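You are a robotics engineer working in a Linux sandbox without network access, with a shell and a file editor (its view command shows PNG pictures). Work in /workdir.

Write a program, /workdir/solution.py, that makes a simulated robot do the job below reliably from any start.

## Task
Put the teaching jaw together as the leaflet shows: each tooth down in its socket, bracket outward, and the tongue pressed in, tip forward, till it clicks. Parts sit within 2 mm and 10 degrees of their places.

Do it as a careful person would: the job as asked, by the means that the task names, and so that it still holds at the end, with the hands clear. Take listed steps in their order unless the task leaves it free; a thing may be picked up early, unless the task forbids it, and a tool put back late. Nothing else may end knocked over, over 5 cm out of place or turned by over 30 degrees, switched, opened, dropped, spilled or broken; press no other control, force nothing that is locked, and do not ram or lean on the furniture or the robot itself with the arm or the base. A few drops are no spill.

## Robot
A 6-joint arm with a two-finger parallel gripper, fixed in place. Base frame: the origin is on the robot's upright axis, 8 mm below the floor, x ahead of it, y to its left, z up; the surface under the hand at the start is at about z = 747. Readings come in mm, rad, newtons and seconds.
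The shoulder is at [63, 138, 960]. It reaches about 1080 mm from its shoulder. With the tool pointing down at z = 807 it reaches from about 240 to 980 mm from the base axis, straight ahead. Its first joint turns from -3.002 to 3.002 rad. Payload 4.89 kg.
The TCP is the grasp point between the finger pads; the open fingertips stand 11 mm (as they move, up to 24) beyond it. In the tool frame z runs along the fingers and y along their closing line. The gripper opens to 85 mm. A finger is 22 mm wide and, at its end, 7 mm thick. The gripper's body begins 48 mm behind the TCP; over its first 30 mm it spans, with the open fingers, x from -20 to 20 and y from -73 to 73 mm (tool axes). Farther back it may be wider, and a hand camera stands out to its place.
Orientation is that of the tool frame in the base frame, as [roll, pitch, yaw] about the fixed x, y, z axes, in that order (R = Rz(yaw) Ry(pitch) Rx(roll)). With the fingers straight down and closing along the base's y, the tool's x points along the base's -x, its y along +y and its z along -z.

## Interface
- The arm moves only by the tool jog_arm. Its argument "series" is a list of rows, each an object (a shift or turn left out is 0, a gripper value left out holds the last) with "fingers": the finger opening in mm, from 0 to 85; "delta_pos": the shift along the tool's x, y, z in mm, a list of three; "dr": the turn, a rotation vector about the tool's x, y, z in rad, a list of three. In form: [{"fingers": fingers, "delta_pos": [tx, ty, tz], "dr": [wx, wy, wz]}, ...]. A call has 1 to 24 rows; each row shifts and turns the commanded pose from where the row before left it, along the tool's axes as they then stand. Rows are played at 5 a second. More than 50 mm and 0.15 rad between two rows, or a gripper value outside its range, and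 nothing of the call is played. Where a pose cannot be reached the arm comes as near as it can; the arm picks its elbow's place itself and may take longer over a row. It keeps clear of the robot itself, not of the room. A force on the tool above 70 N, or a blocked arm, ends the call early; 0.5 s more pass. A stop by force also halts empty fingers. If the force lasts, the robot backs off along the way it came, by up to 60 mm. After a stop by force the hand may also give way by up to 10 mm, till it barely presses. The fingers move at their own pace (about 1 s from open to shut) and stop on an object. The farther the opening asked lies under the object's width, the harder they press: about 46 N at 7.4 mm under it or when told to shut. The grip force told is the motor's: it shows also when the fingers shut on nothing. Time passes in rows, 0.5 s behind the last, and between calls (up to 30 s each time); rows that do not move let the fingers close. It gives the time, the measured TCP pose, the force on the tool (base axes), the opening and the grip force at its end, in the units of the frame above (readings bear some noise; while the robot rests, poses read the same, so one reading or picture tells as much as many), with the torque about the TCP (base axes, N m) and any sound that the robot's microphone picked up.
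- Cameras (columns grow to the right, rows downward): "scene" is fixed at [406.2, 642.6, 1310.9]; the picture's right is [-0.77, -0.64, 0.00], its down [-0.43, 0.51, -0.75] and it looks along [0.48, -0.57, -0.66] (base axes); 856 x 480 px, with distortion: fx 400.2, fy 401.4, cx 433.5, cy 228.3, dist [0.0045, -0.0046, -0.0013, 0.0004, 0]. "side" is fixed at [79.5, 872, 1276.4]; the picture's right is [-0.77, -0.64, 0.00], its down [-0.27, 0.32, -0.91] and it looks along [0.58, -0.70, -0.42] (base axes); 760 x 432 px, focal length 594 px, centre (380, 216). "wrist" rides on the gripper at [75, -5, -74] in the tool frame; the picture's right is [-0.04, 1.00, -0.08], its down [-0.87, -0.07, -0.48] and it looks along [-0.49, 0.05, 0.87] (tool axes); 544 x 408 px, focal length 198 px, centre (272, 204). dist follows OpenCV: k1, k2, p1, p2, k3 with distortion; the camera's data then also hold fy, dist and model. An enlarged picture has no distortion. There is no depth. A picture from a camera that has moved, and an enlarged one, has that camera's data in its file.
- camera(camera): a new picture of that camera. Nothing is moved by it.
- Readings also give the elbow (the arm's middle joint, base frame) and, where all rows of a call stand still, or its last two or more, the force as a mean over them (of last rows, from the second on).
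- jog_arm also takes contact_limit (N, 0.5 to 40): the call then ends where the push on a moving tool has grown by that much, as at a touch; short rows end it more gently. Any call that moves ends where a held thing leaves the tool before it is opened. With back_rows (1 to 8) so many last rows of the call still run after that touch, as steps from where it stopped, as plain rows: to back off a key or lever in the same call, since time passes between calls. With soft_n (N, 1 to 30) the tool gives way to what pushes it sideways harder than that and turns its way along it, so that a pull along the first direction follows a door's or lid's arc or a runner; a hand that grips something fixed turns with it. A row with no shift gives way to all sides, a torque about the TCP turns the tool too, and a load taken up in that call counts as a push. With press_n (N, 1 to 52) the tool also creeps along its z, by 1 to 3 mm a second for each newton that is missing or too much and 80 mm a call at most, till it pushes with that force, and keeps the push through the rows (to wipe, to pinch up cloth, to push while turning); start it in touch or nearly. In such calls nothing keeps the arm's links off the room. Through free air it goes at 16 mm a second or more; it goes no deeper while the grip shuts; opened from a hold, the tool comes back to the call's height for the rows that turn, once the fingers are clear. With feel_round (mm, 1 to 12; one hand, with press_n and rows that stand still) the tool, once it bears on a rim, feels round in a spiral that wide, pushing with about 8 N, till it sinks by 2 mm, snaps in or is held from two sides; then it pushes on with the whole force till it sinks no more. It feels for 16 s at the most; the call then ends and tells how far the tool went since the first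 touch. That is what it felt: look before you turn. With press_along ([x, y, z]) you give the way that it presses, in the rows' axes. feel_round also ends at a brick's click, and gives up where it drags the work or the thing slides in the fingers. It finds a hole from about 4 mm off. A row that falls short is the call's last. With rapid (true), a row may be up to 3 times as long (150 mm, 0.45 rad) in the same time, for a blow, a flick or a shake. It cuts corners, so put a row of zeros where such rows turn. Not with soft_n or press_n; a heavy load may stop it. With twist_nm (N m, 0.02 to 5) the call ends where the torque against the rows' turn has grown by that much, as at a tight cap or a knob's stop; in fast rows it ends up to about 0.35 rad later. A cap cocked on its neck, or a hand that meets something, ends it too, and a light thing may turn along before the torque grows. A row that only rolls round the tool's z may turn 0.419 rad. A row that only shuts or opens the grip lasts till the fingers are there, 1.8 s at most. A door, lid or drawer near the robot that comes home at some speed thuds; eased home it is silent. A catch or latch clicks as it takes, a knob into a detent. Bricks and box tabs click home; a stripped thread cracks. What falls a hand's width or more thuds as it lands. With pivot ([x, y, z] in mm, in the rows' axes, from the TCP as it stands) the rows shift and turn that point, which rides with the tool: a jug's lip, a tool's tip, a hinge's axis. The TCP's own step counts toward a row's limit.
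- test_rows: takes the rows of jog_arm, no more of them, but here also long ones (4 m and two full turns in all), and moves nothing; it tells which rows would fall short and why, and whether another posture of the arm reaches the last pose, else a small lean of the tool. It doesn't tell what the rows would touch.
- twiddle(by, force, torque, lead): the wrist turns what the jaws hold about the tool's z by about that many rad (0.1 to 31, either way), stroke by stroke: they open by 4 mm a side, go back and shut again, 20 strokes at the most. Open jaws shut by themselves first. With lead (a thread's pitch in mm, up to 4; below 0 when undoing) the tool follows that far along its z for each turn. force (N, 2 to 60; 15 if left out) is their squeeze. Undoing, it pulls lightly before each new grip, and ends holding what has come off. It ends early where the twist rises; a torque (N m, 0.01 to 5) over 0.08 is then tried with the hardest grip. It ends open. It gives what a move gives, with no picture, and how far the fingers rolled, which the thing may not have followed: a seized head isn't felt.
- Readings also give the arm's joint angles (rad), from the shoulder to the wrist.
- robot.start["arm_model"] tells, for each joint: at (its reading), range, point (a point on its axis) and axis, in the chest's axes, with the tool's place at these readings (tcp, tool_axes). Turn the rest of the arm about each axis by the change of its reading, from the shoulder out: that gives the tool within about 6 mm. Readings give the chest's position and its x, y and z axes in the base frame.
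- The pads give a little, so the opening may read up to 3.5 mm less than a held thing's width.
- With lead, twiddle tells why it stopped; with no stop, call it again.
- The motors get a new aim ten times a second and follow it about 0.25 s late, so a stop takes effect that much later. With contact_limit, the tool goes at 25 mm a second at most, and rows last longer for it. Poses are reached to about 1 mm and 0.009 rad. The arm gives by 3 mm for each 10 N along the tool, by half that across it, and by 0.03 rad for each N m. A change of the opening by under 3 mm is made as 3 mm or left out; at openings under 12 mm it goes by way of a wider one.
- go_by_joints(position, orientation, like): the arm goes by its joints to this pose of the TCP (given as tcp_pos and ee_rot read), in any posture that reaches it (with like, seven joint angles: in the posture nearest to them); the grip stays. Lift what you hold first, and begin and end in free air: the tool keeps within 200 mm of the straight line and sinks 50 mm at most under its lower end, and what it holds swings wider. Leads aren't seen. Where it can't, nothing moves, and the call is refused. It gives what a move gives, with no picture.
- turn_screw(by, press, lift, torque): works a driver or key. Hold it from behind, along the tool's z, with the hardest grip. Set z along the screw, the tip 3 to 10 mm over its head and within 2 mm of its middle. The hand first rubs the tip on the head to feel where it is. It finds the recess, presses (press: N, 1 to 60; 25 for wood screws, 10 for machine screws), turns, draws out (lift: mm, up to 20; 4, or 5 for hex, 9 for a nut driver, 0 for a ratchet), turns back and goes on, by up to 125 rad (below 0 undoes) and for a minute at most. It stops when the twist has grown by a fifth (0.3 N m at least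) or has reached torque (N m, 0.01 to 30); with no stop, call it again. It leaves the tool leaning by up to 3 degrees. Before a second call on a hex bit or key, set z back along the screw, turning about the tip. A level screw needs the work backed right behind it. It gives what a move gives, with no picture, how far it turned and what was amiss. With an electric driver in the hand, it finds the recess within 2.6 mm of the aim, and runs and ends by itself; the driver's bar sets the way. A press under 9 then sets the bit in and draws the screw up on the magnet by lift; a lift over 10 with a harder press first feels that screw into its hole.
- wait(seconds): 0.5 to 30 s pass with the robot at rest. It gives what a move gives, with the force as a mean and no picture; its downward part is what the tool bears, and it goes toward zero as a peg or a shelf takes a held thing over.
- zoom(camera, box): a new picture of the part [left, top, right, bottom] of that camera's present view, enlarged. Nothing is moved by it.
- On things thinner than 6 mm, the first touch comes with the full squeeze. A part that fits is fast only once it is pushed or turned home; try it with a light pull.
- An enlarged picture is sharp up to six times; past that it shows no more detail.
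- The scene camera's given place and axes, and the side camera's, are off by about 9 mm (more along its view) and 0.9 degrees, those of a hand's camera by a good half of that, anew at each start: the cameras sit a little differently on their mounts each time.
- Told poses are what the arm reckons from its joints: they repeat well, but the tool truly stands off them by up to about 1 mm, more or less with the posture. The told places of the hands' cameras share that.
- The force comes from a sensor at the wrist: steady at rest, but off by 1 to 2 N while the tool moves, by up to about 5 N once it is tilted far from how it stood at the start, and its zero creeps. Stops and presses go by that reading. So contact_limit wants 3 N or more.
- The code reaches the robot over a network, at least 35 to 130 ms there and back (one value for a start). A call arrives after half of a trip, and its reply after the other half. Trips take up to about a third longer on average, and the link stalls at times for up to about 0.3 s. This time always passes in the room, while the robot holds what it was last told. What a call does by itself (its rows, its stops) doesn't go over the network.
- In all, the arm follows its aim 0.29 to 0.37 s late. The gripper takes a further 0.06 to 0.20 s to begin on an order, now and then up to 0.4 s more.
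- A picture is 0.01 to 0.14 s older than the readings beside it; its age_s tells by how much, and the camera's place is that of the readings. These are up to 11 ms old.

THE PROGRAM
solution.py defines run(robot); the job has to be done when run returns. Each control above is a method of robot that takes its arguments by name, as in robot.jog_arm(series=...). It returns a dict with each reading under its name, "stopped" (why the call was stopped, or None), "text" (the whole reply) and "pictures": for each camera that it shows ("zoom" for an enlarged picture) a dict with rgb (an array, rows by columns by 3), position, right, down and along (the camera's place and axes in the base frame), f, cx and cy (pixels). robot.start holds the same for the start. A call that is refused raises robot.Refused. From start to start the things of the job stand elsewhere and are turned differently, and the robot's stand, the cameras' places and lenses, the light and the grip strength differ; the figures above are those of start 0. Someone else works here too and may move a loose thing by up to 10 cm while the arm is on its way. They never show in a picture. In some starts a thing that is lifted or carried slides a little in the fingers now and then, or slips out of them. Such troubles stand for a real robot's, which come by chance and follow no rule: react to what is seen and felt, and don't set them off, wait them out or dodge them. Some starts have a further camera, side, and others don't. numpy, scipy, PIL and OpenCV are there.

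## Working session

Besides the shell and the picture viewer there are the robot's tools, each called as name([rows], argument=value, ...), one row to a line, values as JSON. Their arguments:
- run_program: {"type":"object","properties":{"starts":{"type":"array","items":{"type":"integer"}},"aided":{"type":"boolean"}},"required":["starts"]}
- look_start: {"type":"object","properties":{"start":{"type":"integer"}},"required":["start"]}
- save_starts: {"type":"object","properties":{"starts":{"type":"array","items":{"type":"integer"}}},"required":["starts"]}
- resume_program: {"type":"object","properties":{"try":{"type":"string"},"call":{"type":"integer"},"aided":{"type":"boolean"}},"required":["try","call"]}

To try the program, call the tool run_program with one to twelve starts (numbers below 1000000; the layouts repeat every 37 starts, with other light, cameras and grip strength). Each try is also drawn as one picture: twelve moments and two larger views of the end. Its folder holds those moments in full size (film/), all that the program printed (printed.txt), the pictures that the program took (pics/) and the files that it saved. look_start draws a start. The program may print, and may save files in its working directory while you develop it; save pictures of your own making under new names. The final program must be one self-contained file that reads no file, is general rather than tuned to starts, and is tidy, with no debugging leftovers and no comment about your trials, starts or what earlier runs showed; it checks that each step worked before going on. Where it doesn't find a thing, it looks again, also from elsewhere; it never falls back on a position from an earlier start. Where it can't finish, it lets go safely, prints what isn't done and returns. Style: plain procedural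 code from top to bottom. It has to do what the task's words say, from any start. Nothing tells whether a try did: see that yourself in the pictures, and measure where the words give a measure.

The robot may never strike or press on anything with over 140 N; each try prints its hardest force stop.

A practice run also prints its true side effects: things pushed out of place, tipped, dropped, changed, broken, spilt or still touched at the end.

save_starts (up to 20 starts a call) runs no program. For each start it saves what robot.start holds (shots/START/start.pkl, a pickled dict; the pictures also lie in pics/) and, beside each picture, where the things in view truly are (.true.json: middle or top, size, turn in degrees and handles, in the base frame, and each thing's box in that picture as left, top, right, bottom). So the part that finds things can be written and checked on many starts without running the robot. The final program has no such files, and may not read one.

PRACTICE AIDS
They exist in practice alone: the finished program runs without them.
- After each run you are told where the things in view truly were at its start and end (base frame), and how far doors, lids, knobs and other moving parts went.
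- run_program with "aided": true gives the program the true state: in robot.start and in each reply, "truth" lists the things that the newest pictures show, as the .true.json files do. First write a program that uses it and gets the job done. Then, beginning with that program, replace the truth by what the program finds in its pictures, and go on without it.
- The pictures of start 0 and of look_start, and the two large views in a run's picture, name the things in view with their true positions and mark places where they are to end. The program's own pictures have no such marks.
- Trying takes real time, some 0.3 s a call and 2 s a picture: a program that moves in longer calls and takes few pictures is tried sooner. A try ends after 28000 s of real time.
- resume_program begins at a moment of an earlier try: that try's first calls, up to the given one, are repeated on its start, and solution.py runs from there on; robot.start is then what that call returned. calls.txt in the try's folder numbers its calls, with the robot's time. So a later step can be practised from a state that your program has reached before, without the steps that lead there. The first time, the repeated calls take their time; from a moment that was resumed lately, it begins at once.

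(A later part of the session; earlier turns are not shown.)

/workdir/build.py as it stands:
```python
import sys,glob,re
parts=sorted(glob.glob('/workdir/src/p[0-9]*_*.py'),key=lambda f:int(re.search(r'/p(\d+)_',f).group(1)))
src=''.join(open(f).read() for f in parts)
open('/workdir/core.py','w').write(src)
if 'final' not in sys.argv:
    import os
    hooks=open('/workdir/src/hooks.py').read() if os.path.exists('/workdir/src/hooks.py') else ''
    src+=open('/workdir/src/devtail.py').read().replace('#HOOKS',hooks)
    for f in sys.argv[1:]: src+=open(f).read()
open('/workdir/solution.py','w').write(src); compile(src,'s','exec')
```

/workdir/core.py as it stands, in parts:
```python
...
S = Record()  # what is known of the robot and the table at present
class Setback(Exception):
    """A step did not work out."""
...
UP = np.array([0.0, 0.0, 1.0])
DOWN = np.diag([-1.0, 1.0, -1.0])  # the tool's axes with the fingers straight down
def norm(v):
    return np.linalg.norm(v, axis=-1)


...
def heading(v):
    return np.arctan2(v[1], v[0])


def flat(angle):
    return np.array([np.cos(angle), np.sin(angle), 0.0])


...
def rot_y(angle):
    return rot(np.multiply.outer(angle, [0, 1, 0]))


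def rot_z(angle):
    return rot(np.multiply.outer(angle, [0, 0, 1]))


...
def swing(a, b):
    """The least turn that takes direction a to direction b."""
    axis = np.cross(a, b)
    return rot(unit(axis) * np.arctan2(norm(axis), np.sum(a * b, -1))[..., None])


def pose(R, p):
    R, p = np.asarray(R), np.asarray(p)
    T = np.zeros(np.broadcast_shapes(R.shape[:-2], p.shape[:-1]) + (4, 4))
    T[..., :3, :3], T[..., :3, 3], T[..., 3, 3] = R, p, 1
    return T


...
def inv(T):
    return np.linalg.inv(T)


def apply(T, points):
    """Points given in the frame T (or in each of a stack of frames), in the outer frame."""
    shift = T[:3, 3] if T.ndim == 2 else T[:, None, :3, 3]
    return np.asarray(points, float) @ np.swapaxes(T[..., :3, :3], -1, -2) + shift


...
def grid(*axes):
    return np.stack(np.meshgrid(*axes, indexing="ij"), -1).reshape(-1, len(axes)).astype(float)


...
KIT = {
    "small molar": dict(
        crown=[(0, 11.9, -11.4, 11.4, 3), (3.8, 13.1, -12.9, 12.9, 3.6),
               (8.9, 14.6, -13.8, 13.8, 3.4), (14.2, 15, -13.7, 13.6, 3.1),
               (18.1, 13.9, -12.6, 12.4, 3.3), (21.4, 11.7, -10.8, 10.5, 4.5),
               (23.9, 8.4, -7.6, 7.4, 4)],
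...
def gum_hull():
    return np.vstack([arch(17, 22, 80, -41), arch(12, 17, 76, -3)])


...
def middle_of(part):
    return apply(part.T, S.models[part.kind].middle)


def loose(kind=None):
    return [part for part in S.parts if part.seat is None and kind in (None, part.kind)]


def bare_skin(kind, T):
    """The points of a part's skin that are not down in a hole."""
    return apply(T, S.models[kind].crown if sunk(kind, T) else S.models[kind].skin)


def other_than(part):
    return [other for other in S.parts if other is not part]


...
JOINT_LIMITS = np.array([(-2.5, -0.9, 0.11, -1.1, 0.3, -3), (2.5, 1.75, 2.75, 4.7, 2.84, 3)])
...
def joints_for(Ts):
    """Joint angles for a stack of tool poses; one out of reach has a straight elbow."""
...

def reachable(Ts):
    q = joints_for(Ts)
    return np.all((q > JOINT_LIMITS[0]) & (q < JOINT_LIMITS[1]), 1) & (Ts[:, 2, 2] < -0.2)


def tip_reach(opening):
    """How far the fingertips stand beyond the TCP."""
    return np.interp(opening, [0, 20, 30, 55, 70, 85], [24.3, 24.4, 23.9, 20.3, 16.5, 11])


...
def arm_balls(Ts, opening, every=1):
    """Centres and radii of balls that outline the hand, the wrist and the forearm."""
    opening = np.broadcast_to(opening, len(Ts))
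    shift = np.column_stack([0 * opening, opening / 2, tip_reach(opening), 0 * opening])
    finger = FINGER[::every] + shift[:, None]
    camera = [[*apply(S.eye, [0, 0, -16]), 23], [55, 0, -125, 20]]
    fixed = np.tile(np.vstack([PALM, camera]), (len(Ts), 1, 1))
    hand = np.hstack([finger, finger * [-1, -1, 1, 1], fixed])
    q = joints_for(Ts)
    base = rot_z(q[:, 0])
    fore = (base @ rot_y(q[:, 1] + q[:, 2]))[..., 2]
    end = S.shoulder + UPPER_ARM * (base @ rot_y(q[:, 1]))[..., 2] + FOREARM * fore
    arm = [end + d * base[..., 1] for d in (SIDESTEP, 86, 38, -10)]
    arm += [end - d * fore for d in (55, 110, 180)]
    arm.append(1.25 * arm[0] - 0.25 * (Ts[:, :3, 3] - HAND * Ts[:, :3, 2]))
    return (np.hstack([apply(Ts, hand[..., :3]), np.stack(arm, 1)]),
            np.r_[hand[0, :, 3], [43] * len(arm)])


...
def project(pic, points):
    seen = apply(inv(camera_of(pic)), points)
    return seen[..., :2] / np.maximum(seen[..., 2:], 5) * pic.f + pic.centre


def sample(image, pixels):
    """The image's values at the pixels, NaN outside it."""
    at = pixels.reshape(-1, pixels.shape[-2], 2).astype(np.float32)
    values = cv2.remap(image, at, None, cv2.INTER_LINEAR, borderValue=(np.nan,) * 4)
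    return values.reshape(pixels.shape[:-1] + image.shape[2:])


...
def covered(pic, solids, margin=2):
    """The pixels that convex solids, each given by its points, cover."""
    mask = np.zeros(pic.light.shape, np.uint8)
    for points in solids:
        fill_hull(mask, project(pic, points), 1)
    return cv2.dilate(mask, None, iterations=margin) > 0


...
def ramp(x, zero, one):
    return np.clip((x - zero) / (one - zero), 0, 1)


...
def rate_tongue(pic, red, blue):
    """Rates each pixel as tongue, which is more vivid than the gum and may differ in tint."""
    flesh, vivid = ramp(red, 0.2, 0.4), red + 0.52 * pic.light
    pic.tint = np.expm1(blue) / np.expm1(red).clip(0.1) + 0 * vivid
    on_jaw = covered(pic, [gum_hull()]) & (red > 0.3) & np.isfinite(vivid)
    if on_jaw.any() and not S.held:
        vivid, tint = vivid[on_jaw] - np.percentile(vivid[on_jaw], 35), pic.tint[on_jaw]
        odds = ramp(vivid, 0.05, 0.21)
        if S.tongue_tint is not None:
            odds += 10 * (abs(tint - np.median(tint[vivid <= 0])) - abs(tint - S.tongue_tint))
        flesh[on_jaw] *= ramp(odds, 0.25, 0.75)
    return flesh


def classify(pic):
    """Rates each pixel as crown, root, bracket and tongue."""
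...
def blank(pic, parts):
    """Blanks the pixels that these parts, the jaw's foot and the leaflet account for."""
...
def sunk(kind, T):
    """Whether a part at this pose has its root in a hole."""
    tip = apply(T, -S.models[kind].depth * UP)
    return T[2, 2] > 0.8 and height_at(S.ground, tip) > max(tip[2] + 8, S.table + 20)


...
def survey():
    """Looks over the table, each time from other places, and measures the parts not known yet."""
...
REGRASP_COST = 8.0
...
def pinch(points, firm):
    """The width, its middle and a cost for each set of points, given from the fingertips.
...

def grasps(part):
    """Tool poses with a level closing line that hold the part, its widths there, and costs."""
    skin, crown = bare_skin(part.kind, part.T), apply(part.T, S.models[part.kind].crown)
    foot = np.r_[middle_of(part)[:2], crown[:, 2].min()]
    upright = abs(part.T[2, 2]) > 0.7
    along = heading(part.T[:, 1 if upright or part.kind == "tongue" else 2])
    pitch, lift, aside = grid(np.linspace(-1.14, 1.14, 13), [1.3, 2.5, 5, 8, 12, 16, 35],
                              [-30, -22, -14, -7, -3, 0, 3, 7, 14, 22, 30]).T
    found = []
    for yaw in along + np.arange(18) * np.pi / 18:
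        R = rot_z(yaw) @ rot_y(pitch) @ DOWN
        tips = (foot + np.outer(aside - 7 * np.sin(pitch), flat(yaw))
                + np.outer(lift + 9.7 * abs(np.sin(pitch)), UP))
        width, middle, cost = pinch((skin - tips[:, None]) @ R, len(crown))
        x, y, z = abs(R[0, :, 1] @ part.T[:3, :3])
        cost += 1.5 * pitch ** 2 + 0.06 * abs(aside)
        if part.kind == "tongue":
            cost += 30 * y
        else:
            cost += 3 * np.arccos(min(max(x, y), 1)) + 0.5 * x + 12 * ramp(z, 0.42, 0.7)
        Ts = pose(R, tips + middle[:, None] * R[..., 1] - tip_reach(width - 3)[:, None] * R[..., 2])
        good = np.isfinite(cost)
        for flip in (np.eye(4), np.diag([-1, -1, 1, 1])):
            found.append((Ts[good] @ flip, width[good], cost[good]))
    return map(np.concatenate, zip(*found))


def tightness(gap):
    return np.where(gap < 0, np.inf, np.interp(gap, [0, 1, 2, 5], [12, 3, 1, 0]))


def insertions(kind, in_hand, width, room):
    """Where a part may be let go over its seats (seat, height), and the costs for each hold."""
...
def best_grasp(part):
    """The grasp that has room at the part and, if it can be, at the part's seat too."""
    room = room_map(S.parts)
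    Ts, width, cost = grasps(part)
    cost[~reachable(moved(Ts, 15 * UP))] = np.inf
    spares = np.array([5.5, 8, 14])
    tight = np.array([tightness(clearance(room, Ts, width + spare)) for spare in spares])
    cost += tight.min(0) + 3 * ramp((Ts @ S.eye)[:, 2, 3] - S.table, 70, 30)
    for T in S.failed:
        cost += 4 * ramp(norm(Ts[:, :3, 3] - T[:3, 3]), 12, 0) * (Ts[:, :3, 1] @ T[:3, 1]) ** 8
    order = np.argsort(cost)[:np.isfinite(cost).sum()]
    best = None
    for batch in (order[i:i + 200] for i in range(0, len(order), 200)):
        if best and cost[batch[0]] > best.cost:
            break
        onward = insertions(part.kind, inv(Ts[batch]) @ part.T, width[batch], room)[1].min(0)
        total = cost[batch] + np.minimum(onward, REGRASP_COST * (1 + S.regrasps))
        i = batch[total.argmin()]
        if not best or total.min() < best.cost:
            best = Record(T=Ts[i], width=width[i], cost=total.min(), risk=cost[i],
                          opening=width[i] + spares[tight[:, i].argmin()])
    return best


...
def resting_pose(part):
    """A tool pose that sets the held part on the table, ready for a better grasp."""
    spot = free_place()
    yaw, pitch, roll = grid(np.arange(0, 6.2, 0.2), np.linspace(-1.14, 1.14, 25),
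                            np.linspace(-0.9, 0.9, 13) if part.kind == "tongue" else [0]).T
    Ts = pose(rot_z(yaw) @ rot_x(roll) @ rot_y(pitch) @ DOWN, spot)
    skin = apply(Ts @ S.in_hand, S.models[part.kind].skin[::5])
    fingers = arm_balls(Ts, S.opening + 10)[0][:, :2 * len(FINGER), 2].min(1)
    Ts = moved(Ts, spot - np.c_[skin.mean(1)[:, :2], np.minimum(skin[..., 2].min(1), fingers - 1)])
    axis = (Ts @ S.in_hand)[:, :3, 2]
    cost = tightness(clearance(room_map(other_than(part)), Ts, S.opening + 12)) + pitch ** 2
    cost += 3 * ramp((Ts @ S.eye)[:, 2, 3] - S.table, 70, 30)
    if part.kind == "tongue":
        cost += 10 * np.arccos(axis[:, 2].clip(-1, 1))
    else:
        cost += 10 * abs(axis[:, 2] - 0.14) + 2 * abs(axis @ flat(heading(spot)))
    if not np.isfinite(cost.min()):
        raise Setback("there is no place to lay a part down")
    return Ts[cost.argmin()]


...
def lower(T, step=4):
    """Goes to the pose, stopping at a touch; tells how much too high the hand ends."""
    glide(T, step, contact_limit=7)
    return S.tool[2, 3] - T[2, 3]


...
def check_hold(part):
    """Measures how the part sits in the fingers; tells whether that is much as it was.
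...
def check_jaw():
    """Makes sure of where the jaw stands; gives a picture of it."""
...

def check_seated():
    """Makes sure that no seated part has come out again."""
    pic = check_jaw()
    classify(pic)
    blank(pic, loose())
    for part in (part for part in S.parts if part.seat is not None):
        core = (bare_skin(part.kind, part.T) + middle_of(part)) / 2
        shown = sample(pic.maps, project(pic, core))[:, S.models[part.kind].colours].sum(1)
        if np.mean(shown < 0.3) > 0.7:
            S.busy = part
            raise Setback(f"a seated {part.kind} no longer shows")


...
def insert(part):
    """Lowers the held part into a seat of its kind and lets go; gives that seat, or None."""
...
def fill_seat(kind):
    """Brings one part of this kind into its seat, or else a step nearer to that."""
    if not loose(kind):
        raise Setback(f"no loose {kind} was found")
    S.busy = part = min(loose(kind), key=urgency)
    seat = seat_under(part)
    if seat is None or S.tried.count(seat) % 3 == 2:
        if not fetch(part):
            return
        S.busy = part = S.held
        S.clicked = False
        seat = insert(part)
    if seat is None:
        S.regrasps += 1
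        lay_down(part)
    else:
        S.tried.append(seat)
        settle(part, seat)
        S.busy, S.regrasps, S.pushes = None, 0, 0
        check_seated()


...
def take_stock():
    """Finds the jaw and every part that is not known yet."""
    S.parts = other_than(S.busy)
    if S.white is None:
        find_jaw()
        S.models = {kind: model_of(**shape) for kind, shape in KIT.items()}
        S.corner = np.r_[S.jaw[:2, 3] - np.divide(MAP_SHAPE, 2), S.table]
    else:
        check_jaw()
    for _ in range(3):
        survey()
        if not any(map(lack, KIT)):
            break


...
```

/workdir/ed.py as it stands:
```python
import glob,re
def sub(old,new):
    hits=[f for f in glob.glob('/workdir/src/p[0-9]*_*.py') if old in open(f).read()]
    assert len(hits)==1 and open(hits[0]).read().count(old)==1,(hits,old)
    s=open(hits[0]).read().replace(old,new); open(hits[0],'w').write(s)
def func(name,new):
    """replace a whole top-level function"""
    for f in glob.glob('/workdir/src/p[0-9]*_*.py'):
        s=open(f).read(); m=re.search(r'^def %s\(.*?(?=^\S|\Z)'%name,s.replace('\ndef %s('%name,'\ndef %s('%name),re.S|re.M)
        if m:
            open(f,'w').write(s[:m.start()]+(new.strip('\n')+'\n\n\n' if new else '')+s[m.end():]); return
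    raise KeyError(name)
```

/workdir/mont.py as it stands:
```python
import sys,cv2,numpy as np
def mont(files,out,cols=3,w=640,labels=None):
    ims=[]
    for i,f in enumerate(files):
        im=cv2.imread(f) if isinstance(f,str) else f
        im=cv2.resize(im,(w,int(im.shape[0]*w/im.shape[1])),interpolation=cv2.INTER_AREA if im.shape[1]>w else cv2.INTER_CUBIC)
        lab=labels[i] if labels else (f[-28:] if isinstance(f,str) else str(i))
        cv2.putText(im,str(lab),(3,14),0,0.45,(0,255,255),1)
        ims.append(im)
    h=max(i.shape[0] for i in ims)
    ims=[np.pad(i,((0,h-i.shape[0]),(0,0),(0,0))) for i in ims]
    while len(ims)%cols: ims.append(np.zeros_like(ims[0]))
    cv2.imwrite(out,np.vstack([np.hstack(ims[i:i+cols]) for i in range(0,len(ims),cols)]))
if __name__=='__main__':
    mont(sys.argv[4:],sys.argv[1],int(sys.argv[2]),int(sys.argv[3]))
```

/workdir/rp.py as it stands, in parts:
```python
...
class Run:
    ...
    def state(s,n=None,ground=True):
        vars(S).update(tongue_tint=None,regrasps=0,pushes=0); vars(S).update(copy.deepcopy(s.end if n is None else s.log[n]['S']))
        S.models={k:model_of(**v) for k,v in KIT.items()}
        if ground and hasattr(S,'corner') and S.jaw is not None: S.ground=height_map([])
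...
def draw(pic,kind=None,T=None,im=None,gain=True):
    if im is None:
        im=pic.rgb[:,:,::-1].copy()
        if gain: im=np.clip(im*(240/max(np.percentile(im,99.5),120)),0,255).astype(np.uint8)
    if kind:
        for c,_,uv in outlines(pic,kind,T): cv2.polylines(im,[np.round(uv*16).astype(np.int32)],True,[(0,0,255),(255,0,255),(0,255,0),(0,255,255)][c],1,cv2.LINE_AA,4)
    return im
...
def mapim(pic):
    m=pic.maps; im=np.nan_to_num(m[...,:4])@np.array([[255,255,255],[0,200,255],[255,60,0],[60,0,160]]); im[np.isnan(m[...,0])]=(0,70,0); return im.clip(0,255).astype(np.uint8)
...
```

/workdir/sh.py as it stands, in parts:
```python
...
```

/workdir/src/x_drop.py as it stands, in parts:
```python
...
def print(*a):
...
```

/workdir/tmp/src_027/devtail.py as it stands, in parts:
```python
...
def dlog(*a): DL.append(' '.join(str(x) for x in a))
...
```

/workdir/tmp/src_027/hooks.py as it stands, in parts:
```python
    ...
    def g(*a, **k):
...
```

```bash
cd /workdir && python3 - <<'EOF'
from ed import *
func('reachable','''
def reachable(Ts):
    """Whether the joints allow each pose, with the camera clear of the wrist and the base."""
    q, palm = joints_for(Ts), Ts[:, :3, 3] - 100 * Ts[:, :3, 2] - S.shoulder
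    return (np.all((q > JOINT_LIMITS[0]) & (q < JOINT_LIMITS[1]), 1) & (Ts[:, 2, 2] < -0.2)
            & (q[:, 4] < 2.6 + 0.15 * abs(q[:, 5] + 1.9)) & (norm(palm[:, :2]) > 310))
''')
sub("np.r_[hand[0, :, 3], [43] * len(arm)])","np.r_[hand[0, :, 3], [44] * 7, 57])")
func('grasps','''
def grasps(part):
    """Tool poses that hold the part, its widths there, and costs.

    The closing line is level, but it also follows a tongue that lies aslant.
    """
    skin, crown = bare_skin(part.kind, part.T), apply(part.T, S.models[part.kind].crown)
    tongue, axis, centre = part.kind == "tongue", part.T[:3, 2], middle_of(part)
    pitch, lift, aside = grid(np.linspace(-1.14, 1.14, 13), [1.3, 2.5, 5, 8, 10, 12, 16, 35],
                              [-30, -22, -14, -7, -3, 0, 3, 7, 14, 22, 30]).T
    slants = [0, 0.7, 1] if tongue and 0.6 < axis[2] < 0.98 else [0]
    found = []
    for slant, yaw in grid(slants, np.arange(-2, 3) / 8 if tongue else np.arange(18) * np.pi / 18):
        base = swing(UP, UP + slant * (axis - UP))
        foot = centre + base[:, 2] * ((crown - centre) @ base[:, 2]).min()
        yaw += heading(part.T[:3, 1 if tongue or abs(axis[2]) > 0.7 else 2] @ base)
        R = base @ rot_z(yaw) @ rot_y(pitch) @ DOWN
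        tips = (foot + np.outer(aside - 7 * np.sin(pitch), base @ flat(yaw))
                + np.outer(lift + 9.7 * abs(np.sin(pitch)), base[:, 2]))
        width, middle, cost = pinch((skin - tips[:, None]) @ R, len(crown))
        x, y, z = abs(R[0, :, 1] @ part.T[:3, :3])
        cost += 1.5 * pitch ** 2 + 0.06 * abs(aside)
        if tongue:
            cost += 30 * y + 15 * min(x, z)
        else:
            cost += 3 * np.arccos(min(max(x, y), 1)) + 0.5 * x + 12 * ramp(z, 0.42, 0.7)
        Ts = pose(R, tips + middle[:, None] * R[..., 1] - tip_reach(width - 3)[:, None] * R[..., 2])
        good = np.isfinite(cost)
        for flip in (np.eye(4), np.diag([-1, -1, 1, 1])):
            found.append((Ts[good] @ flip, width[good], cost[good]))
    return map(np.concatenate, zip(*found))
''')
sub('''        total = cost[batch] + np.minimum(onward, REGRASP_COST * (1 + S.regrasps))
''','''        inverted = ramp(Ts[batch, :3, 2] @ part.T[:3, 2], 0.3, 1)
        total = cost[batch] + np.minimum(onward, REGRASP_COST * (1 + S.regrasps + 2 * inverted))
''')
func('check_seated','''
def still_seated():
    """Whether all seated parts still show; those that do not are forgotten."""
    pic = check_jaw()
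    classify(pic)
    blank(pic, loose())
    count = len(S.parts)
    for part in [part for part in S.parts if part.seat is not None]:
        core = (bare_skin(part.kind, part.T) + middle_of(part)) / 2
        shown = sample(pic.maps, project(pic, core))[:, S.models[part.kind].colours].sum(1)
        if np.mean(shown < 0.3) > 0.7:
            S.parts = other_than(part)
    return len(S.parts) == count
''')
sub('''        check_seated()
''','''        if not still_seated():
            raise Setback("a part has come out of its seat")
''')
sub('''        if not any(map(lack, KIT)):
            break
''','''        if still_seated() and not any(map(lack, KIT)):
            break
''')
func('urgency','''
def on_jaw(part):
    return norm(middle_of(part) - S.jaw[:3, 3]) < 110 and middle_of(part)[2] > S.table + 30


def urgency(part):
    """Parts that have fallen on the jaw come first, then those that need room at the seat."""
    failures = sum(norm(T[:3, 3] - middle_of(part)) < 40 for T in S.failed)
    return failures // 3, not on_jaw(part), sunk(part.kind, part.T)
''')
sub('''    if not loose(kind):
        raise Setback(f"no loose {kind} was found")
    S.busy = part = min(loose(kind), key=urgency)
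''','''    due = [part for part in loose() if part.kind == kind or on_jaw(part)]
    if not due:
        raise Setback(f"no loose {kind} was found")
    S.busy = part = min(due, key=urgency)
''')
sub('''        seat = insert(part)
''','''        seat = insert(part) if part.kind == kind else None
''')
sub('''    pic.tint = np.expm1(blue) / np.expm1(red).clip(0.1) + 0 * vivid
    on_jaw = covered(pic, [gum_hull()]) & (red > 0.3) & np.isfinite(vivid)
    if on_jaw.any() and not S.held:
        vivid, tint = vivid[on_jaw] - np.percentile(vivid[on_jaw], 35), pic.tint[on_jaw]
''','''    pic.tint = np.expm1(blue) / np.expm1(red).clip(0.1) + 0 * vivid
    mouth = covered(pic, [gum_hull()]) & (red > 0.3) & np.isfinite(vivid)
    if mouth.any() and not S.held:
        vivid, tint = vivid[mouth] - np.percentile(vivid[mouth], 35), pic.tint[mouth]
''')
sub("flesh[on_jaw] *=","flesh[mouth] *=")
EOF
python3 build.py src/x_drop.py; cat > o8.py <<'EOF'
from rp import *
import core
for name,ns in (('28_31',[263,298,303]),('27_26',[169])):
  r=Run(name)
  for n in ns:
    r.state(n); S.regrasps=0; part=loose('tongue')[0]; t=time.time(); g=best_grasp(part); I=inv(part.T)@g.T
    print(n,'cost %.1f %.1f w %.1f'%(g.cost,g.risk,g.width),I[:3,1],I[:3,2],apply(I,tip_reach(g.width)*UP),'%.1fs'%(time.time()-t))
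    S.held=part; S.in_hand=inv(I); S.opening=g.width-2
    for spot in ([526,200],[530,428]):
        core.free_place=lambda:np.r_[spot,S.table]; t=time.time(); T=resting_pose(part)
        print('    lay',joints_for(T[None])[0],'up in part',(T@S.in_hand)[2,:3],'tool',T[2,:3],'low',apply(T@S.in_hand,S.models['tongue'].skin)[:,2].min()-S.table,'%.1fs'%(time.time()-t))
EOF
python3 o8.py; for s in 26 30 7 31; do grep "ident.*tongue" runs/028_start$s/dlog.txt | grep -o "tongue 0\.[0-9]* .*tilt [0-9]*/[0-9]*" | awk '{split($NF,a,"/"); d=a[1]-a[2]; if(d<0)d=-d; k=int(a[2]/10)*10; n[k]++; if(d>8)b[k]++} END{for(k in n) printf "%s:%d/%d ",k,b[k],n[k]; print ""}'; done
```

```text
263 cost 17.7 4.4 w 53.5 [-0.99 -0.   -0.13] [-0.07  0.84  0.53] [-1.11 12.72 18.76] 1.2s
    lay [0.42 0.65 2.34 3.53 2.17 0.09] up in part [ 0.42 -0.9   0.14] tool [-0.56 -0.43 -0.71] low -0.4019643196634206 0.6s
    lay [0.79 0.75 1.85 2.86 2.32 0.53] up in part [ 0.42 -0.9   0.14] tool [-0.56 -0.43 -0.71] low -0.4019643196634206 0.5s
298 cost 1.4 1.4 w 53.1 [ 1. -0. -0.] [-0.  0. -1.] [-0.    7.   10.43] 3.1s
    lay [ 0.13  0.42  2.13  2.54  1.57 -2.67] up in part [0. 0. 1.] tool [ 0. -0. -1.] low 0.0 0.6s
    lay [ 0.52  0.63  1.74  2.36  1.57 -2.28] up in part [0. 0. 1.] tool [ 0. -0. -1.] low 0.0 0.5s
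303 cost 2.6 2.5 w 52.9 [-1.  0. -0.] [-0.    0.19 -0.98] [-0.    8.24 12.26] 3.0s
    lay [0.15 0.4  2.25 2.84 1.6  0.15] up in part [ 0. -0.  1.] tool [-0.19 -0.   -0.98] low 0.0 0.5s
    lay [0.56 0.61 1.85 2.61 1.67 0.55] up in part [ 0. -0.  1.] tool [-0.19 -0.   -0.98] low 0.0 0.5s
169 cost 9.4 1.4 w 23.5 [ 0.02  0.   -1.  ] [0.98 0.19 0.02] [-14.07   5.2   11.92] 0.9s
    lay [-0.35  0.5   2.37  2.61  0.7   2.81] up in part [-0.63 -0.12  0.77] tool [ 0.   -0.78 -0.62] low -0.09064655189195037 0.6s
    lay [0.36 1.02 1.01 1.19 1.21 1.88] up in part [-0.63 -0.12  0.77] tool [ 0.   -0.78 -0.62] low -0.09064655189195037 0.6s
0:1/2 30:1/15 170:0/32 
0:0/2 30:1/13 90:1/3 170:0/25 
0:0/5 30:0/12 90:2/4 170:1/86 
0:0/6 30:2/87 90:0/1 170:0/14 
```

```bash
cd /workdir && python3 - <<'EOF'
from ed import *
sub("grid(np.arange(0, 6.2, 0.2), np.linspace(-1.14, 1.14, 25),","grid(np.arange(0, 6.2, 0.2), np.linspace(-1.33, 1.33, 29),")
sub("cost += 10 * np.arccos(axis[:, 2].clip(-1, 1))","cost += 20 * np.arccos(axis[:, 2].clip(-1, 1)) + 5 * abs(roll)")
EOF
python3 build.py src/x_drop.py; python3 o8.py; cat > src/x_30.py <<'EOF'

MOST_STEPS = 24; _left['tongue'] = 9
EOF
python3 mkres.py 27_26:155 src/x_drop.py src/x_30.py
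```

```text
263 cost 17.7 4.4 w 53.5 [-0.99 -0.   -0.13] [-0.07  0.84  0.53] [-1.11 12.72 18.76] 1.3s
    lay [0.23 0.87 2.48 4.29 1.76 0.14] up in part [-0.05 -0.93  0.37] tool [-0.81 -0.   -0.58] low -0.08313363808269969 0.6s
    lay [0.74 0.86 2.04 3.69 2.15 0.49] up in part [-0.05 -0.93  0.37] tool [-0.81 -0.   -0.58] low -0.08313363808269969 0.6s
298 cost 1.4 1.4 w 53.1 [ 1. -0. -0.] [-0.  0. -1.] [-0.    7.   10.43] 2.9s
    lay [ 0.13  0.42  2.13  2.54  1.57 -2.67] up in part [0. 0. 1.] tool [ 0. -0. -1.] low 0.0 0.6s
    lay [ 0.52  0.63  1.74  2.36  1.57 -2.28] up in part [0. 0. 1.] tool [ 0. -0. -1.] low 0.0 0.6s
303 cost 2.6 2.5 w 52.9 [-1.  0. -0.] [-0.    0.19 -0.98] [-0.    8.24 12.26] 2.9s
    lay [0.15 0.4  2.25 2.84 1.6  0.15] up in part [ 0. -0.  1.] tool [-0.19 -0.   -0.98] low 0.0 0.6s
    lay [0.56 0.61 1.85 2.61 1.67 0.55] up in part [ 0. -0.  1.] tool [-0.19 -0.   -0.98] low 0.0 0.6s
169 cost 9.4 1.4 w 23.5 [ 0.02  0.   -1.  ] [0.98 0.19 0.02] [-14.07   5.2   11.92] 0.9s
    lay [-0.36  0.52  2.44  2.84  0.67  2.91] up in part [-0.61 -0.18  0.77] tool [ 0.06 -0.78 -0.62] low -0.36573111258587687 0.6s
    lay [0.33 0.98 1.1  1.26 1.14 1.86] up in part [-0.61 -0.18  0.77] tool [ 0.06 -0.78 -0.62] low -0.36573111258587687 0.6s
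027_start26 445 868.5 s zoom ['g', 'pick', 'glance', 'photo']
```

```bash
cd /workdir && python3 - <<'EOF'
from ed import *
sub('''    cost += 3 * ramp((Ts @ S.eye)[:, 2, 3] - S.table, 70, 30)
    if part.kind''','''    cost += 3 * ramp((Ts @ S.eye)[:, 2, 3] - S.table, 70, 30) + 3 * ramp(joints_for(Ts)[:, 3], 3, 4.5)
    if part.kind''')
EOF
python3 mkres.py 27_26:155 src/x_drop.py src/x_30.py
```

```text
027_start26 445 868.5 s zoom ['g', 'pick', 'glance', 'photo']
```

resume_program(try="027_start26", call=445, aided=true)

```text
start 26: the program ran to its end; ended at 2020 s after 507 calls; force stops 0; side effects: tj tongue was dropped, not set down; picture: runs/029_start26/film.png
truly, at the start (base frame, mm): teaching jaw middle [737.0, 316.0, 755.0], turned -86.0 degrees; incisor middle [620.0, 445.0, 736.0], turned -71.0 degrees; incisor middle [803.0, 676.0, 737.0], turned 154.0 degrees; incisor middle [592.0, 173.0, 736.0], turned 42.0 degrees; incisor middle [776.0, 129.0, 766.0], turned -104.0 degrees; canine tooth middle [834.0, 577.0, 768.0], turned -69.0 degrees; canine tooth middle [715.0, 75.0, 768.0], turned 85.0 degrees; premolar middle [778.0, 585.0, 765.0], turned -70.0 degrees; premolar middle [581.0, 206.0, 739.0], turned 91.0 degrees; premolar middle [826.0, 518.0, 764.0], turned 82.0 degrees; premolar middle [830.0, 192.0, 739.0], turned 1.0 degrees; large molar middle [541.0, 450.0, 755.0], turned -112.0 degrees; large molar middle [772.0, 70.0, 765.0], turned -84.0 degrees; small molar middle [720.0, 133.0, 764.0], turned 63.0 degrees; small molar middle [769.0, 527.0, 763.0], turned -8.0 degrees; model tongue middle [831.0, 62.0, 771.0], turned 175.0 degrees
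truly, at the end (base frame, mm): teaching jaw middle [738.0, 316.0, 755.0], turned -86.0 degrees; incisor middle [673.0, 303.0, 781.0], turned -72.0 degrees; incisor middle [672.0, 321.0, 781.0], turned -98.0 degrees; incisor middle [681.0, 286.0, 781.0], turned -55.0 degrees; incisor middle [678.0, 338.0, 781.0], turned -117.0 degrees; canine tooth middle [690.0, 355.0, 784.0], turned -135.0 degrees; canine tooth middle [696.0, 271.0, 784.0], turned -38.0 degrees; premolar middle [728.0, 379.0, 780.0], turned -156.0 degrees; premolar middle [715.0, 260.0, 780.0], turned -28.0 degrees; premolar middle [708.0, 369.0, 780.0], turned -144.0 degrees; premolar middle [736.0, 252.0, 780.0], turned -16.0 degrees; large molar middle [764.0, 245.0, 779.0], turned -8.0 degrees; large molar middle [756.0, 389.0, 779.0], turned -164.0 degrees; small molar middle [797.0, 243.0, 778.0], turned 1.0 degrees; small molar middle [788.0, 395.0, 778.0], turned -174.0 degrees; model tongue middle [766.0, 317.0, 772.0], turned -86.0 degrees
The jaw is put together.
```

```bash
cd /workdir; cat > dl3.sh <<'EOF'
#!/bin/bash
grep -v "^lower.*short -\?[0-2]\.\|^press\|^survey.*0, 0, 0, 0, 0, 0\|^lay_down\|^  ! \|^check_hold.* [0-3]deg\|^jaw err\|seat None" runs/$1/dlog.txt | sed -n "/${2:-.}/,\$p" | sed 's/ [0-9.]*s$//; s/| was.*| now/|/; s/| seat.*//; s/  */ /g; s/\[ /[/g; s/ c[0-9]* #/ #/; s/\([0-9][0-9][0-9]\)\.[0-9]*/\1/g; s/best_//' | cut -c1-${3:-130} | head -${4:-70}
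EOF
chmod +x dl3.sh; ./dl3.sh 029_start26 . 120 80
```

```text
grasp #0 tongue [830 62. 775] tilt 0: cost 1.4 lean 0 w 51.7 +14 y[1. 0. 0.] z[0. 0. -1.] at [0. 22. 1.6]
SETBACK stopped in row 5: the held thing left the tool; the commanded pose is
 ident #8 [834 50.4 774] tongue 0.94 d[-0.4 0. 0.2] tilt 2/0 yaw 0
grasp #12 tongue [837 49.1 787] tilt 2: cost 1.1 lean 0 w 51.8 +14 y[-1. -0. -0.] z[0. 0. -1.] at [0.2 7. 4.4]
SETBACK TEST DROP 8.
 ident #20 [777 56.8 775] tongue 0.91 d[-0.1 0.9 -0.8] tilt 172/174 
grasp #24 tongue [777 55.2 777 ] tilt 173: cost 14.6 lean 65 w 52.1 +14 y[-1. 0. -0.1] z[-0. 0.9 0.4] at [0.5 19.8 6.1]
 ident #26 [553 344 774] tongue 0.94 d[-0.8 0.5 0.2] tilt 1/0 yaw 0
grasp #29 tongue [563 383 754] tilt 1: cost 0.8 lean 0 w 51.7 +14 y[1. 0. -0.] z[-0. 0. -1.] at [-0.2 7.1 1.1]
SETBACK TEST DROP 18.
 ident #37 [758 307 774] tongue 0.84 d[-0.7 0.9 -0.6] tilt 41/41 
grasp #41 tongue [754 309 785] tilt 41: cost 28.2 lean 11 w 48.4 +8 y[0.8 -0. -0.7] z[-0.6 -0.2 -0.7] at [-3. 5.7 6.2]
push #41 lean 0 shift [25.1 6.7 0. ] from [754 309 785]
 ident #41 [769 313 785] tongue 0.87 d[-0.7 1.5 -0.8] tilt 22/34 
grasp #44 tongue [786 301 786] tilt 22: cost 7.6 lean 25 w 37.8 +14 y[1. 0. -0.] z[-0. -0.2 -1. ] at [0. -31.2 14.3]
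SETBACK TEST DROP 10.
 ident #52 [588 141 742 ] tongue 0.93 d[0.5 -0. 0.4] tilt 33/35 
grasp #56 tongue [594 141 754 ] tilt 33: cost 31.7 lean 39 w 51.9 +8 y[1. 0.2 -0. ] z[0.1 -0.5 -0.8] at [-2.4 26.7 8.1]
push #56 lean 9 shift [-54.5 -29.6 0. ] from [594 141 754 ]
lower #56 short 26.0 F[-0.6 0.1 1.6]
 ident #56 [562 123 754 ] tongue 0.92 d[0.1 -0.2 0.4] tilt 34/35 
grasp #59 tongue [594 141 754 ] tilt 34: cost 31.3 lean 33 w 48.8 +6 y[-0.8 -0. -0.6] z[0.5 -0.5 -0.7] at [2.8 26.4 4.6]
push #59 lean 9 shift [-54.5 -29.6 0. ] from [594 141 754 ]
lower #59 short 25.6 F[-0.8 0.2 0.6]
 ident #59 [561 123 754 ] tongue 0.92 d[0.1 -0.3 0.3] tilt 31/35 
grasp #62 tongue [594 141 754 ] tilt 31: cost 22.9 lean 33 w 51.9 +6 y[-1. -0.2 -0. ] z[0.1 -0.4 -0.9] at [-2.7 27.8 9. 
push #62 lean 9 shift [-54.5 -29.6 0. ] from [594 141 754 ]
lower #62 short 25.8 F[-1.4 0. 0.1]
 ident #62 [561 123 754 ] tongue 0.93 d[-0.1 -0.2 0.1] tilt 29/35 
grasp #65 tongue [594 141 753] tilt 30: cost 22.2 lean 33 w 52.1 +8 y[-1. -0.2 -0. ] z[0.1 -0.4 -0.9] at [-2.6 27.8 6.5]
push #65 lean 9 shift [-54.5 -29.6 0. ] from [594 141 753]
lower #65 short 18.9 F[-0.7 0.3 0.8]
 ident #65 [561 123 753] tongue 0.93 d[-0. -0.3 0.6] tilt 34/35 
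grasp #68 tongue [594 140 754] tilt 34: cost 30.2 lean 46 w 50.9 +8 y[-1. -0.1 -0.2] z[0.2 -0.7 -0.7] at [-0.7 25.5 7.8]
 ident #70 [534 151 754] tongue 0.94 d[-0.8 0.9 0.1] tilt 1/0 yaw 0
grasp #73 tongue [535 152 754] tilt 1: cost 0.7 lean 0 w 51.7 +14 y[-1. -0. 0.] z[-0. -0. -1.] at [-0.1 7. 1.3]
SETBACK TEST DROP 14.
 ident #81 [808 331 774] tongue 0.83 d[1.2 1.5 4.5] tilt 174/35 
grasp #85 tongue [798 341 784] tilt 175: cost 32.3 lean 54 w 51.8 +14 y[-1. 0. 0.1] z[0. 0.9 0.5] at [-0.1 19.2 8.4]
 ident #86 [798 341 784] tongue 0.84 d[1.1 1.1 4.2] tilt 173/35 
 ident #90 [544 223 775] tongue 0.93 d[-0.5 -0.1 -0.3] tilt 172/173 
grasp #93 tongue [548 197 744] tilt 173: cost 39.0 lean 65 w 51.9 +14 y[-1. 0. -0.1] z[-0. 0.9 0.4] at [0.9 19.6 2.1]
 ident #95 [553 283 775] tongue 0.87 d[-0.7 0.7 -0.3] tilt 32/35 
grasp #98 tongue [549 357 753] tilt 33: cost 1.3 lean 33 w 51.6 +14 y[-1. -0. -0.] z[0. -0. -1.] at [0. 7. 10.4]
SETBACK TEST DROP 2.
 ident #106 [490 189 742] tongue 0.94 d[-0.7 0.1 0.7] tilt 39/34 
grasp #110 tongue [491 176 754 ] tilt 39: cost 2.8 lean 39 w 51.5 +14 y[1. -0. -0.] z[-0. 0. -1.] at [-0. 7. 12.4]
SETBACK TEST DROP 7.
survey #112 lack [0, 0, 0, 0, 0, 1] racks 2
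 ident #125 [427 499 742] tongue 0.93 d[-0.8 1. 0. ] tilt 34/35 
grasp #129 tongue [431 498 753] tilt 34: cost 1.3 lean 34 w 51.6 +14 y[-1. 0. 0.] z[0. -0. -1.] at [-0. 7. 10.4]
SETBACK TEST DROP 7.
 ident #137 [535 183 741] tongue 0.93 d[-0.3 0. 0.3] tilt 33/34 
grasp #141 tongue [542 182 753] tilt 33: cost 1.3 lean 33 w 51.6 +14 y[-1. 0. -0.] z[0. 0. -1.] at [0. 7. 10.4]
SETBACK TEST DROP 5.
 ident #149 [593 475 741 ] tongue 0.93 d[-0.8 -0.3 -0.8] tilt 172/173 
grasp #153 tongue [597 475 744 ] tilt 173: cost 50.0 lean 54 w 52.1 +14 y[1. -0. 0.1] z[-0.1 -0.8 0.6] at [-0.8 -5.2 17.
 ident #155 [530 109 776] tongue 0.92 d[-0.6 0.7 0.3] tilt 0/0 yaw 0
grasp #158 tongue [514 66.7 754] tilt 1: cost 0.7 lean 0 w 51.7 +14 y[-1. -0. 0.] z[-0. -0. -1.] at [-0.1 6.9 1.3]
insert #159 seat 14 lean 1 rel [-0.2 -0.3 2.1] 1deg
inspect #161 miss 1.0 score 0.93 [0.2 0.1 1. ] 2deg | seen d[-0.4 0.6 -0.6] tilt 1/0 yaw 0 
lower #163 short 10.5 F[-0.8 0. 1.1]
inspect #163 miss 0.2 score 0.91 [-0.2 0.2 -0.2] 1deg | seen d[-0.7 0.8 -0.7] tilt 0/0 yaw 0 
FINAL worst mm, yaw, tilt [1.6 2.6 2. ]
cpu 176 pics 167 calls 507
```

```bash
cd /workdir && ./dl3.sh 028_start26 'TEST DROP 11' 125 200 | grep -v "ident.*None" | head -42; echo ======; ./dl3.sh 028_start30 'TEST DROP 3' 125 16;  echo ======; ./dl3.sh 028_start30 '#17[0-9]' 125 14
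```

```text
SETBACK TEST DROP 11.
 ident #156 [824 189 741] premolar 0.72 d[-0.2 0.6 -0.4] tilt 80/80 
 ident #159 [765 460 741] premolar 0.72 d[-0.6 -0.6 -0.6] tilt 78/80 
grasp #162 premolar [832 193 740] tilt 80: cost 30.3 lean 22 w 29.5 +14 y[-0.3 0.6 0.8] z[-0.9 -0.5 0.1] at [2.1 -6.8 17.8]
push #162 lean 9 shift [59.9 15.9 0. ] from [832 193 740]
 ident #162 [868 202 740] premolar 0.84 d[-0.7 -0.3 -0.2] tilt 79/80 
grasp #165 premolar [759 461 740] tilt 79: cost 36.4 lean 11 w 28.4 +6 y[-0.2 0.6 0.8] z[-1. -0.2 -0.1] at [-7.7 -11.7 20.2]
push #165 lean 0 shift [-60.2 -14.6 0. ] from [759 461 740]
 ident #165 [723 453 740] premolar 0.73 d[-0.7 -0.3 -0.7] tilt 78/80 
grasp #168 premolar [844 199 740] tilt 80: cost 10.1 lean 11 w 24.1 +8 y[-0.1 1. 0. ] z[0.9 0.1 -0.4] at [0.9 -0.7 16.8]
lower #169 short 3.0 F[-1.4 0.5 4.7]
SETBACK the hand met something on its way to the premolar.
 ident #176 [835 194 742] premolar 0.81 d[-0.7 -0.2 -0.5] tilt 80/80 
grasp #179 premolar [724 451 740] tilt 79: cost 3.2 lean 33 w 24.9 +14 y[0.1 -1. -0. ] z[-0.7 -0. -0.7] at [-1.2 -0.8 7.2]
insert #180 seat 7 lean 45 rel [0.6 0.3 5.3] 1deg
inspect #182 miss 0.4 score 0.77 [-0. -0.1 0.1] 2deg | seen d[-0.6 0.2 -0.7] tilt 2/0 yaw 0 
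grasp #185 premolar [777 585 775] tilt 1: cost 1.4 lean 11 w 24.4 +14 y[-0. 1. 0.] z[-0.2 0. -1. ] at [-1.3 -0.7 9.8]
SETBACK TEST DROP 2.
survey #187 lack [0, 0, 1, 0, 0, 0] racks 2
survey #196 lack [0, 0, 1, 0, 0, 0] racks 2
survey #205 lack [0, 0, 1, 0, 0, 0] racks 2
grasp #214 premolar [844 198 740] tilt 80: cost 10.8 lean 22 w 24.1 +8 y[-0.1 1. 0. ] z[0.8 0.1 -0.5] at [6.6 -0.3 21.7]
push #214 lean 9 shift [59.9 15.9 0. ] from [844 198 740]
 ident #214 [880 208 740] premolar 0.78 d[-0.3 0.2 -0.5] tilt 79/80 
grasp #217 premolar [878 190 740] tilt 80: cost 6.3 lean 11 w 25.0 +14 y[-0.1 1. -0. ] z[0.9 0.1 -0.4] at [6.8 -0.2 11.7]
insert #218 seat 8 lean 67 rel [-0.7 0.6 15.5] 0deg
inspect #220 miss 0.4 score 0.83 [-0.2 0. 0.2] 2deg | seen d[-0.7 1. -0.5] tilt 2/0 yaw 0 
SETBACK no loose premolar was found.
survey #224 lack [0, 0, 1, 0, 0, 0] racks 2
survey #233 lack [0, 0, 1, 0, 0, 0] racks 2
survey #245 lack [0, 0, 1, 0, 0, 0] racks 2
SETBACK no loose premolar was found.
survey #255 lack [0, 0, 1, 0, 0, 0] racks 2
 ident #273 [1128 -122 740] large molar 0.52 WRONG model tongue d[318 -193 -41.8] tilt 41/0 yaw 74
survey #264 lack [0, 0, 1, 0, 0, 0] racks 2
 ident #282 [1153 28.5 741] small molar 0.58 WRONG model tongue d[332 -32.2 -42.8] tilt 44/0 yaw 95
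survey #276 lack [0, 0, 1, 0, 0, 0] racks 2
SETBACK no loose premolar was found.
 ident #295 [1129 -209 741] large molar 0.52 WRONG model tongue d[308 -291 -43.3] tilt 12/0 yaw -91
 ident #298 [1178 -204 742] large molar 0.57 WRONG model tongue d[362 -264 -21.5] tilt 54/0 yaw 73
 ident #301 [1190 -140 742] premolar 0.55 WRONG model tongue d[352 -214 -28.1] tilt 61/0 yaw 23
grasp #304 premolar [1174 -146 748] tilt 61: None
======
SETBACK TEST DROP 3.
 ident #74 [701 520 759] small molar 0.77 d[0.1 -0.1 0.2] tilt 76/76 
grasp #77 small molar [694 526 762] tilt 76: cost 27.4 lean 11 w 29.4 +14 y[-0.8 -0.1 0.6] z[0.1 -1. -0.1] at [8.9 -12.2 20.2
push #77 lean 0 shift [52.4 -33.1 0. ] from [694 526 762]
 ident #77 [726 506 762] small molar 0.78 d[-0.3 0.2 1.2] tilt 77/76 
grasp #80 small molar [749 509 763 ] tilt 77: cost 4.2 lean 22 w 31.0 +14 y[-0.2 -1. 0.2] z[0.8 -0.3 -0.6] at [9.5 -2.4 13.2]
insert #81 seat 13 lean 56 rel [-0.6 0.5 4.6] 0deg
inspect #83 miss inf score 0.78 [-2.7 -0.2 6.2] 167deg | seen d[-2.1 -4.1 2.1] tilt 23/1 yaw 86 
SETBACK the small molar did not go home.
 ident #92 [591 333 810] small molar 0.81 d[1.1 -0. 0.1] tilt 1/1 yaw 0
grasp #95 small molar [591 332 815] tilt 2: cost 3.3 lean 0 w 28.9 +14 y[0. 1. 0.] z[-0. 0. -1.] at [0. -0.8 11.7]
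SETBACK stopped in row 4: the held thing left the tool; the commanded pose is
 ident #103 [591 328 810] small molar 0.87 d[2.1 0.7 -0.2] tilt 5/6 yaw 0
grasp #106 small molar [592 331 811] tilt 6: cost 3.5 lean 0 w 29.9 +14 y[-1. 0. 0.1] z[-0.1 -0.1 -1. ] at [-0.3 0. 10.9]
insert #107 seat 13 lean 6 rel [-0.4 -1.7 4.8] 0deg
inspect #109 miss 1.0 score 0.81 [-0.4 -0.4 -0.2] 6deg | seen d[0.8 -0.2 0.1] tilt 5/3 yaw 0 
======
 ident #177 [686 376 792] premolar 0.69 d[-14.7 4.7 -5.6] tilt 25/80 
grasp #180 premolar [680 381 796] tilt 26: cost 2.6 lean 11 w 27.2 +8 y[-0.3 0.9 0.2] z[0.1 0.3 -1. ] at [0.5 0.1 7. ]
insert #181 seat 6 lean 17 rel [0.6 -0.7 4.3] 1deg
inspect #183 miss 4.4 score 0.64 [-1. -0.9 -4.4] 15deg | seen d[9.6 -12.3 -15.7] tilt 13/106 
lower #185 short 8.3 F[-0.3 0.2 0.8]
inspect #185 miss 4.1 score 0.64 [-0.8 -0.6 -4.1] 17deg | seen d[10.2 -12.2 -15.3] tilt 14/105 
SETBACK the premolar did not go home.
 ident #194 [710 440 810 ] premolar 0.76 d[0.5 0.5 0.4] tilt 104/105 
grasp #197 premolar [715 435 808] tilt 105: cost 5.2 lean 54 w 26.7 +14 y[-0.2 1. 0. ] z[-0.8 -0.2 -0.6] at [-0. -1. 6.1]
 ident #198 [715 435 808] premolar 0.77 d[0.5 0.6 0.3] tilt 104/105 
insert #201 seat 9 lean 51 rel [0.2 -0.6 4.4] 0deg
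inspect #203 miss 0.7 score 0.82 [-0.2 -0.6 -0.1] 4deg | seen d[0.8 -0.6 0.3] tilt 1/0 yaw 0 
grasp #206 premolar [750 193 797] tilt 2: cost 0.3 lean 0 w 26.0 +14 y[0. -1. -0.] z[0. 0. -1.] at [0.3 -0.6 4.8]
insert #207 seat 6 lean 3 rel [0.2 -0. 5.9] 1deg
```

```bash
cd /workdir && ./dl3.sh 028_start26 'grasp #304' 125 12; python3 - <<'EOF'
from rp import *
r=Run('28_26')
print([(t['centre'],t['tilt']) for t in r.log[186]['truth'] if 'premolar' in t['name']])
ims=[]
for n in (186,187,188,189,190,191,192):
    r.state(193); p=r.pic(n); classify(p); blank(p,S.parts); ims+=[draw(p),mapim(p)]
mont(ims[:12],'tmp/a.png',4,420)
EOF
grep "ident" runs/028_start26/dlog.txt | sed -n '/#193/,/#261/p' | cut -c1-60
```

```text
[([775.0, 536.0, 775.0], 120), ([715.0, 259.0, 780.0], 0), ([708.0, 369.0, 780.0], 0), ([836.0, 193.0, 739.0], 80)]
  ident #193 [773.7 535.5 774.9] None 2.6s
  ident #202 [774.8 535.4 774.4] None 3.3s
  ident #211 [774.1 534.4 776.1] None 3.2s
  ident #214 [880.7 208.5 740.3] premolar 0.78  d[-0.3  0.2 
  ident #230 [774.5 535.4 774.5] None 3.2s
  ident #239 [1163.6 -112.1  741.8] None 2.9s
  ident #242 [774.5 533.  775. ] None 2.7s
  ident #251 [773.9 535.2 775.5] None 2.8s
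  ident #261 [773.6 535.6 775.3] None 2.6s
```

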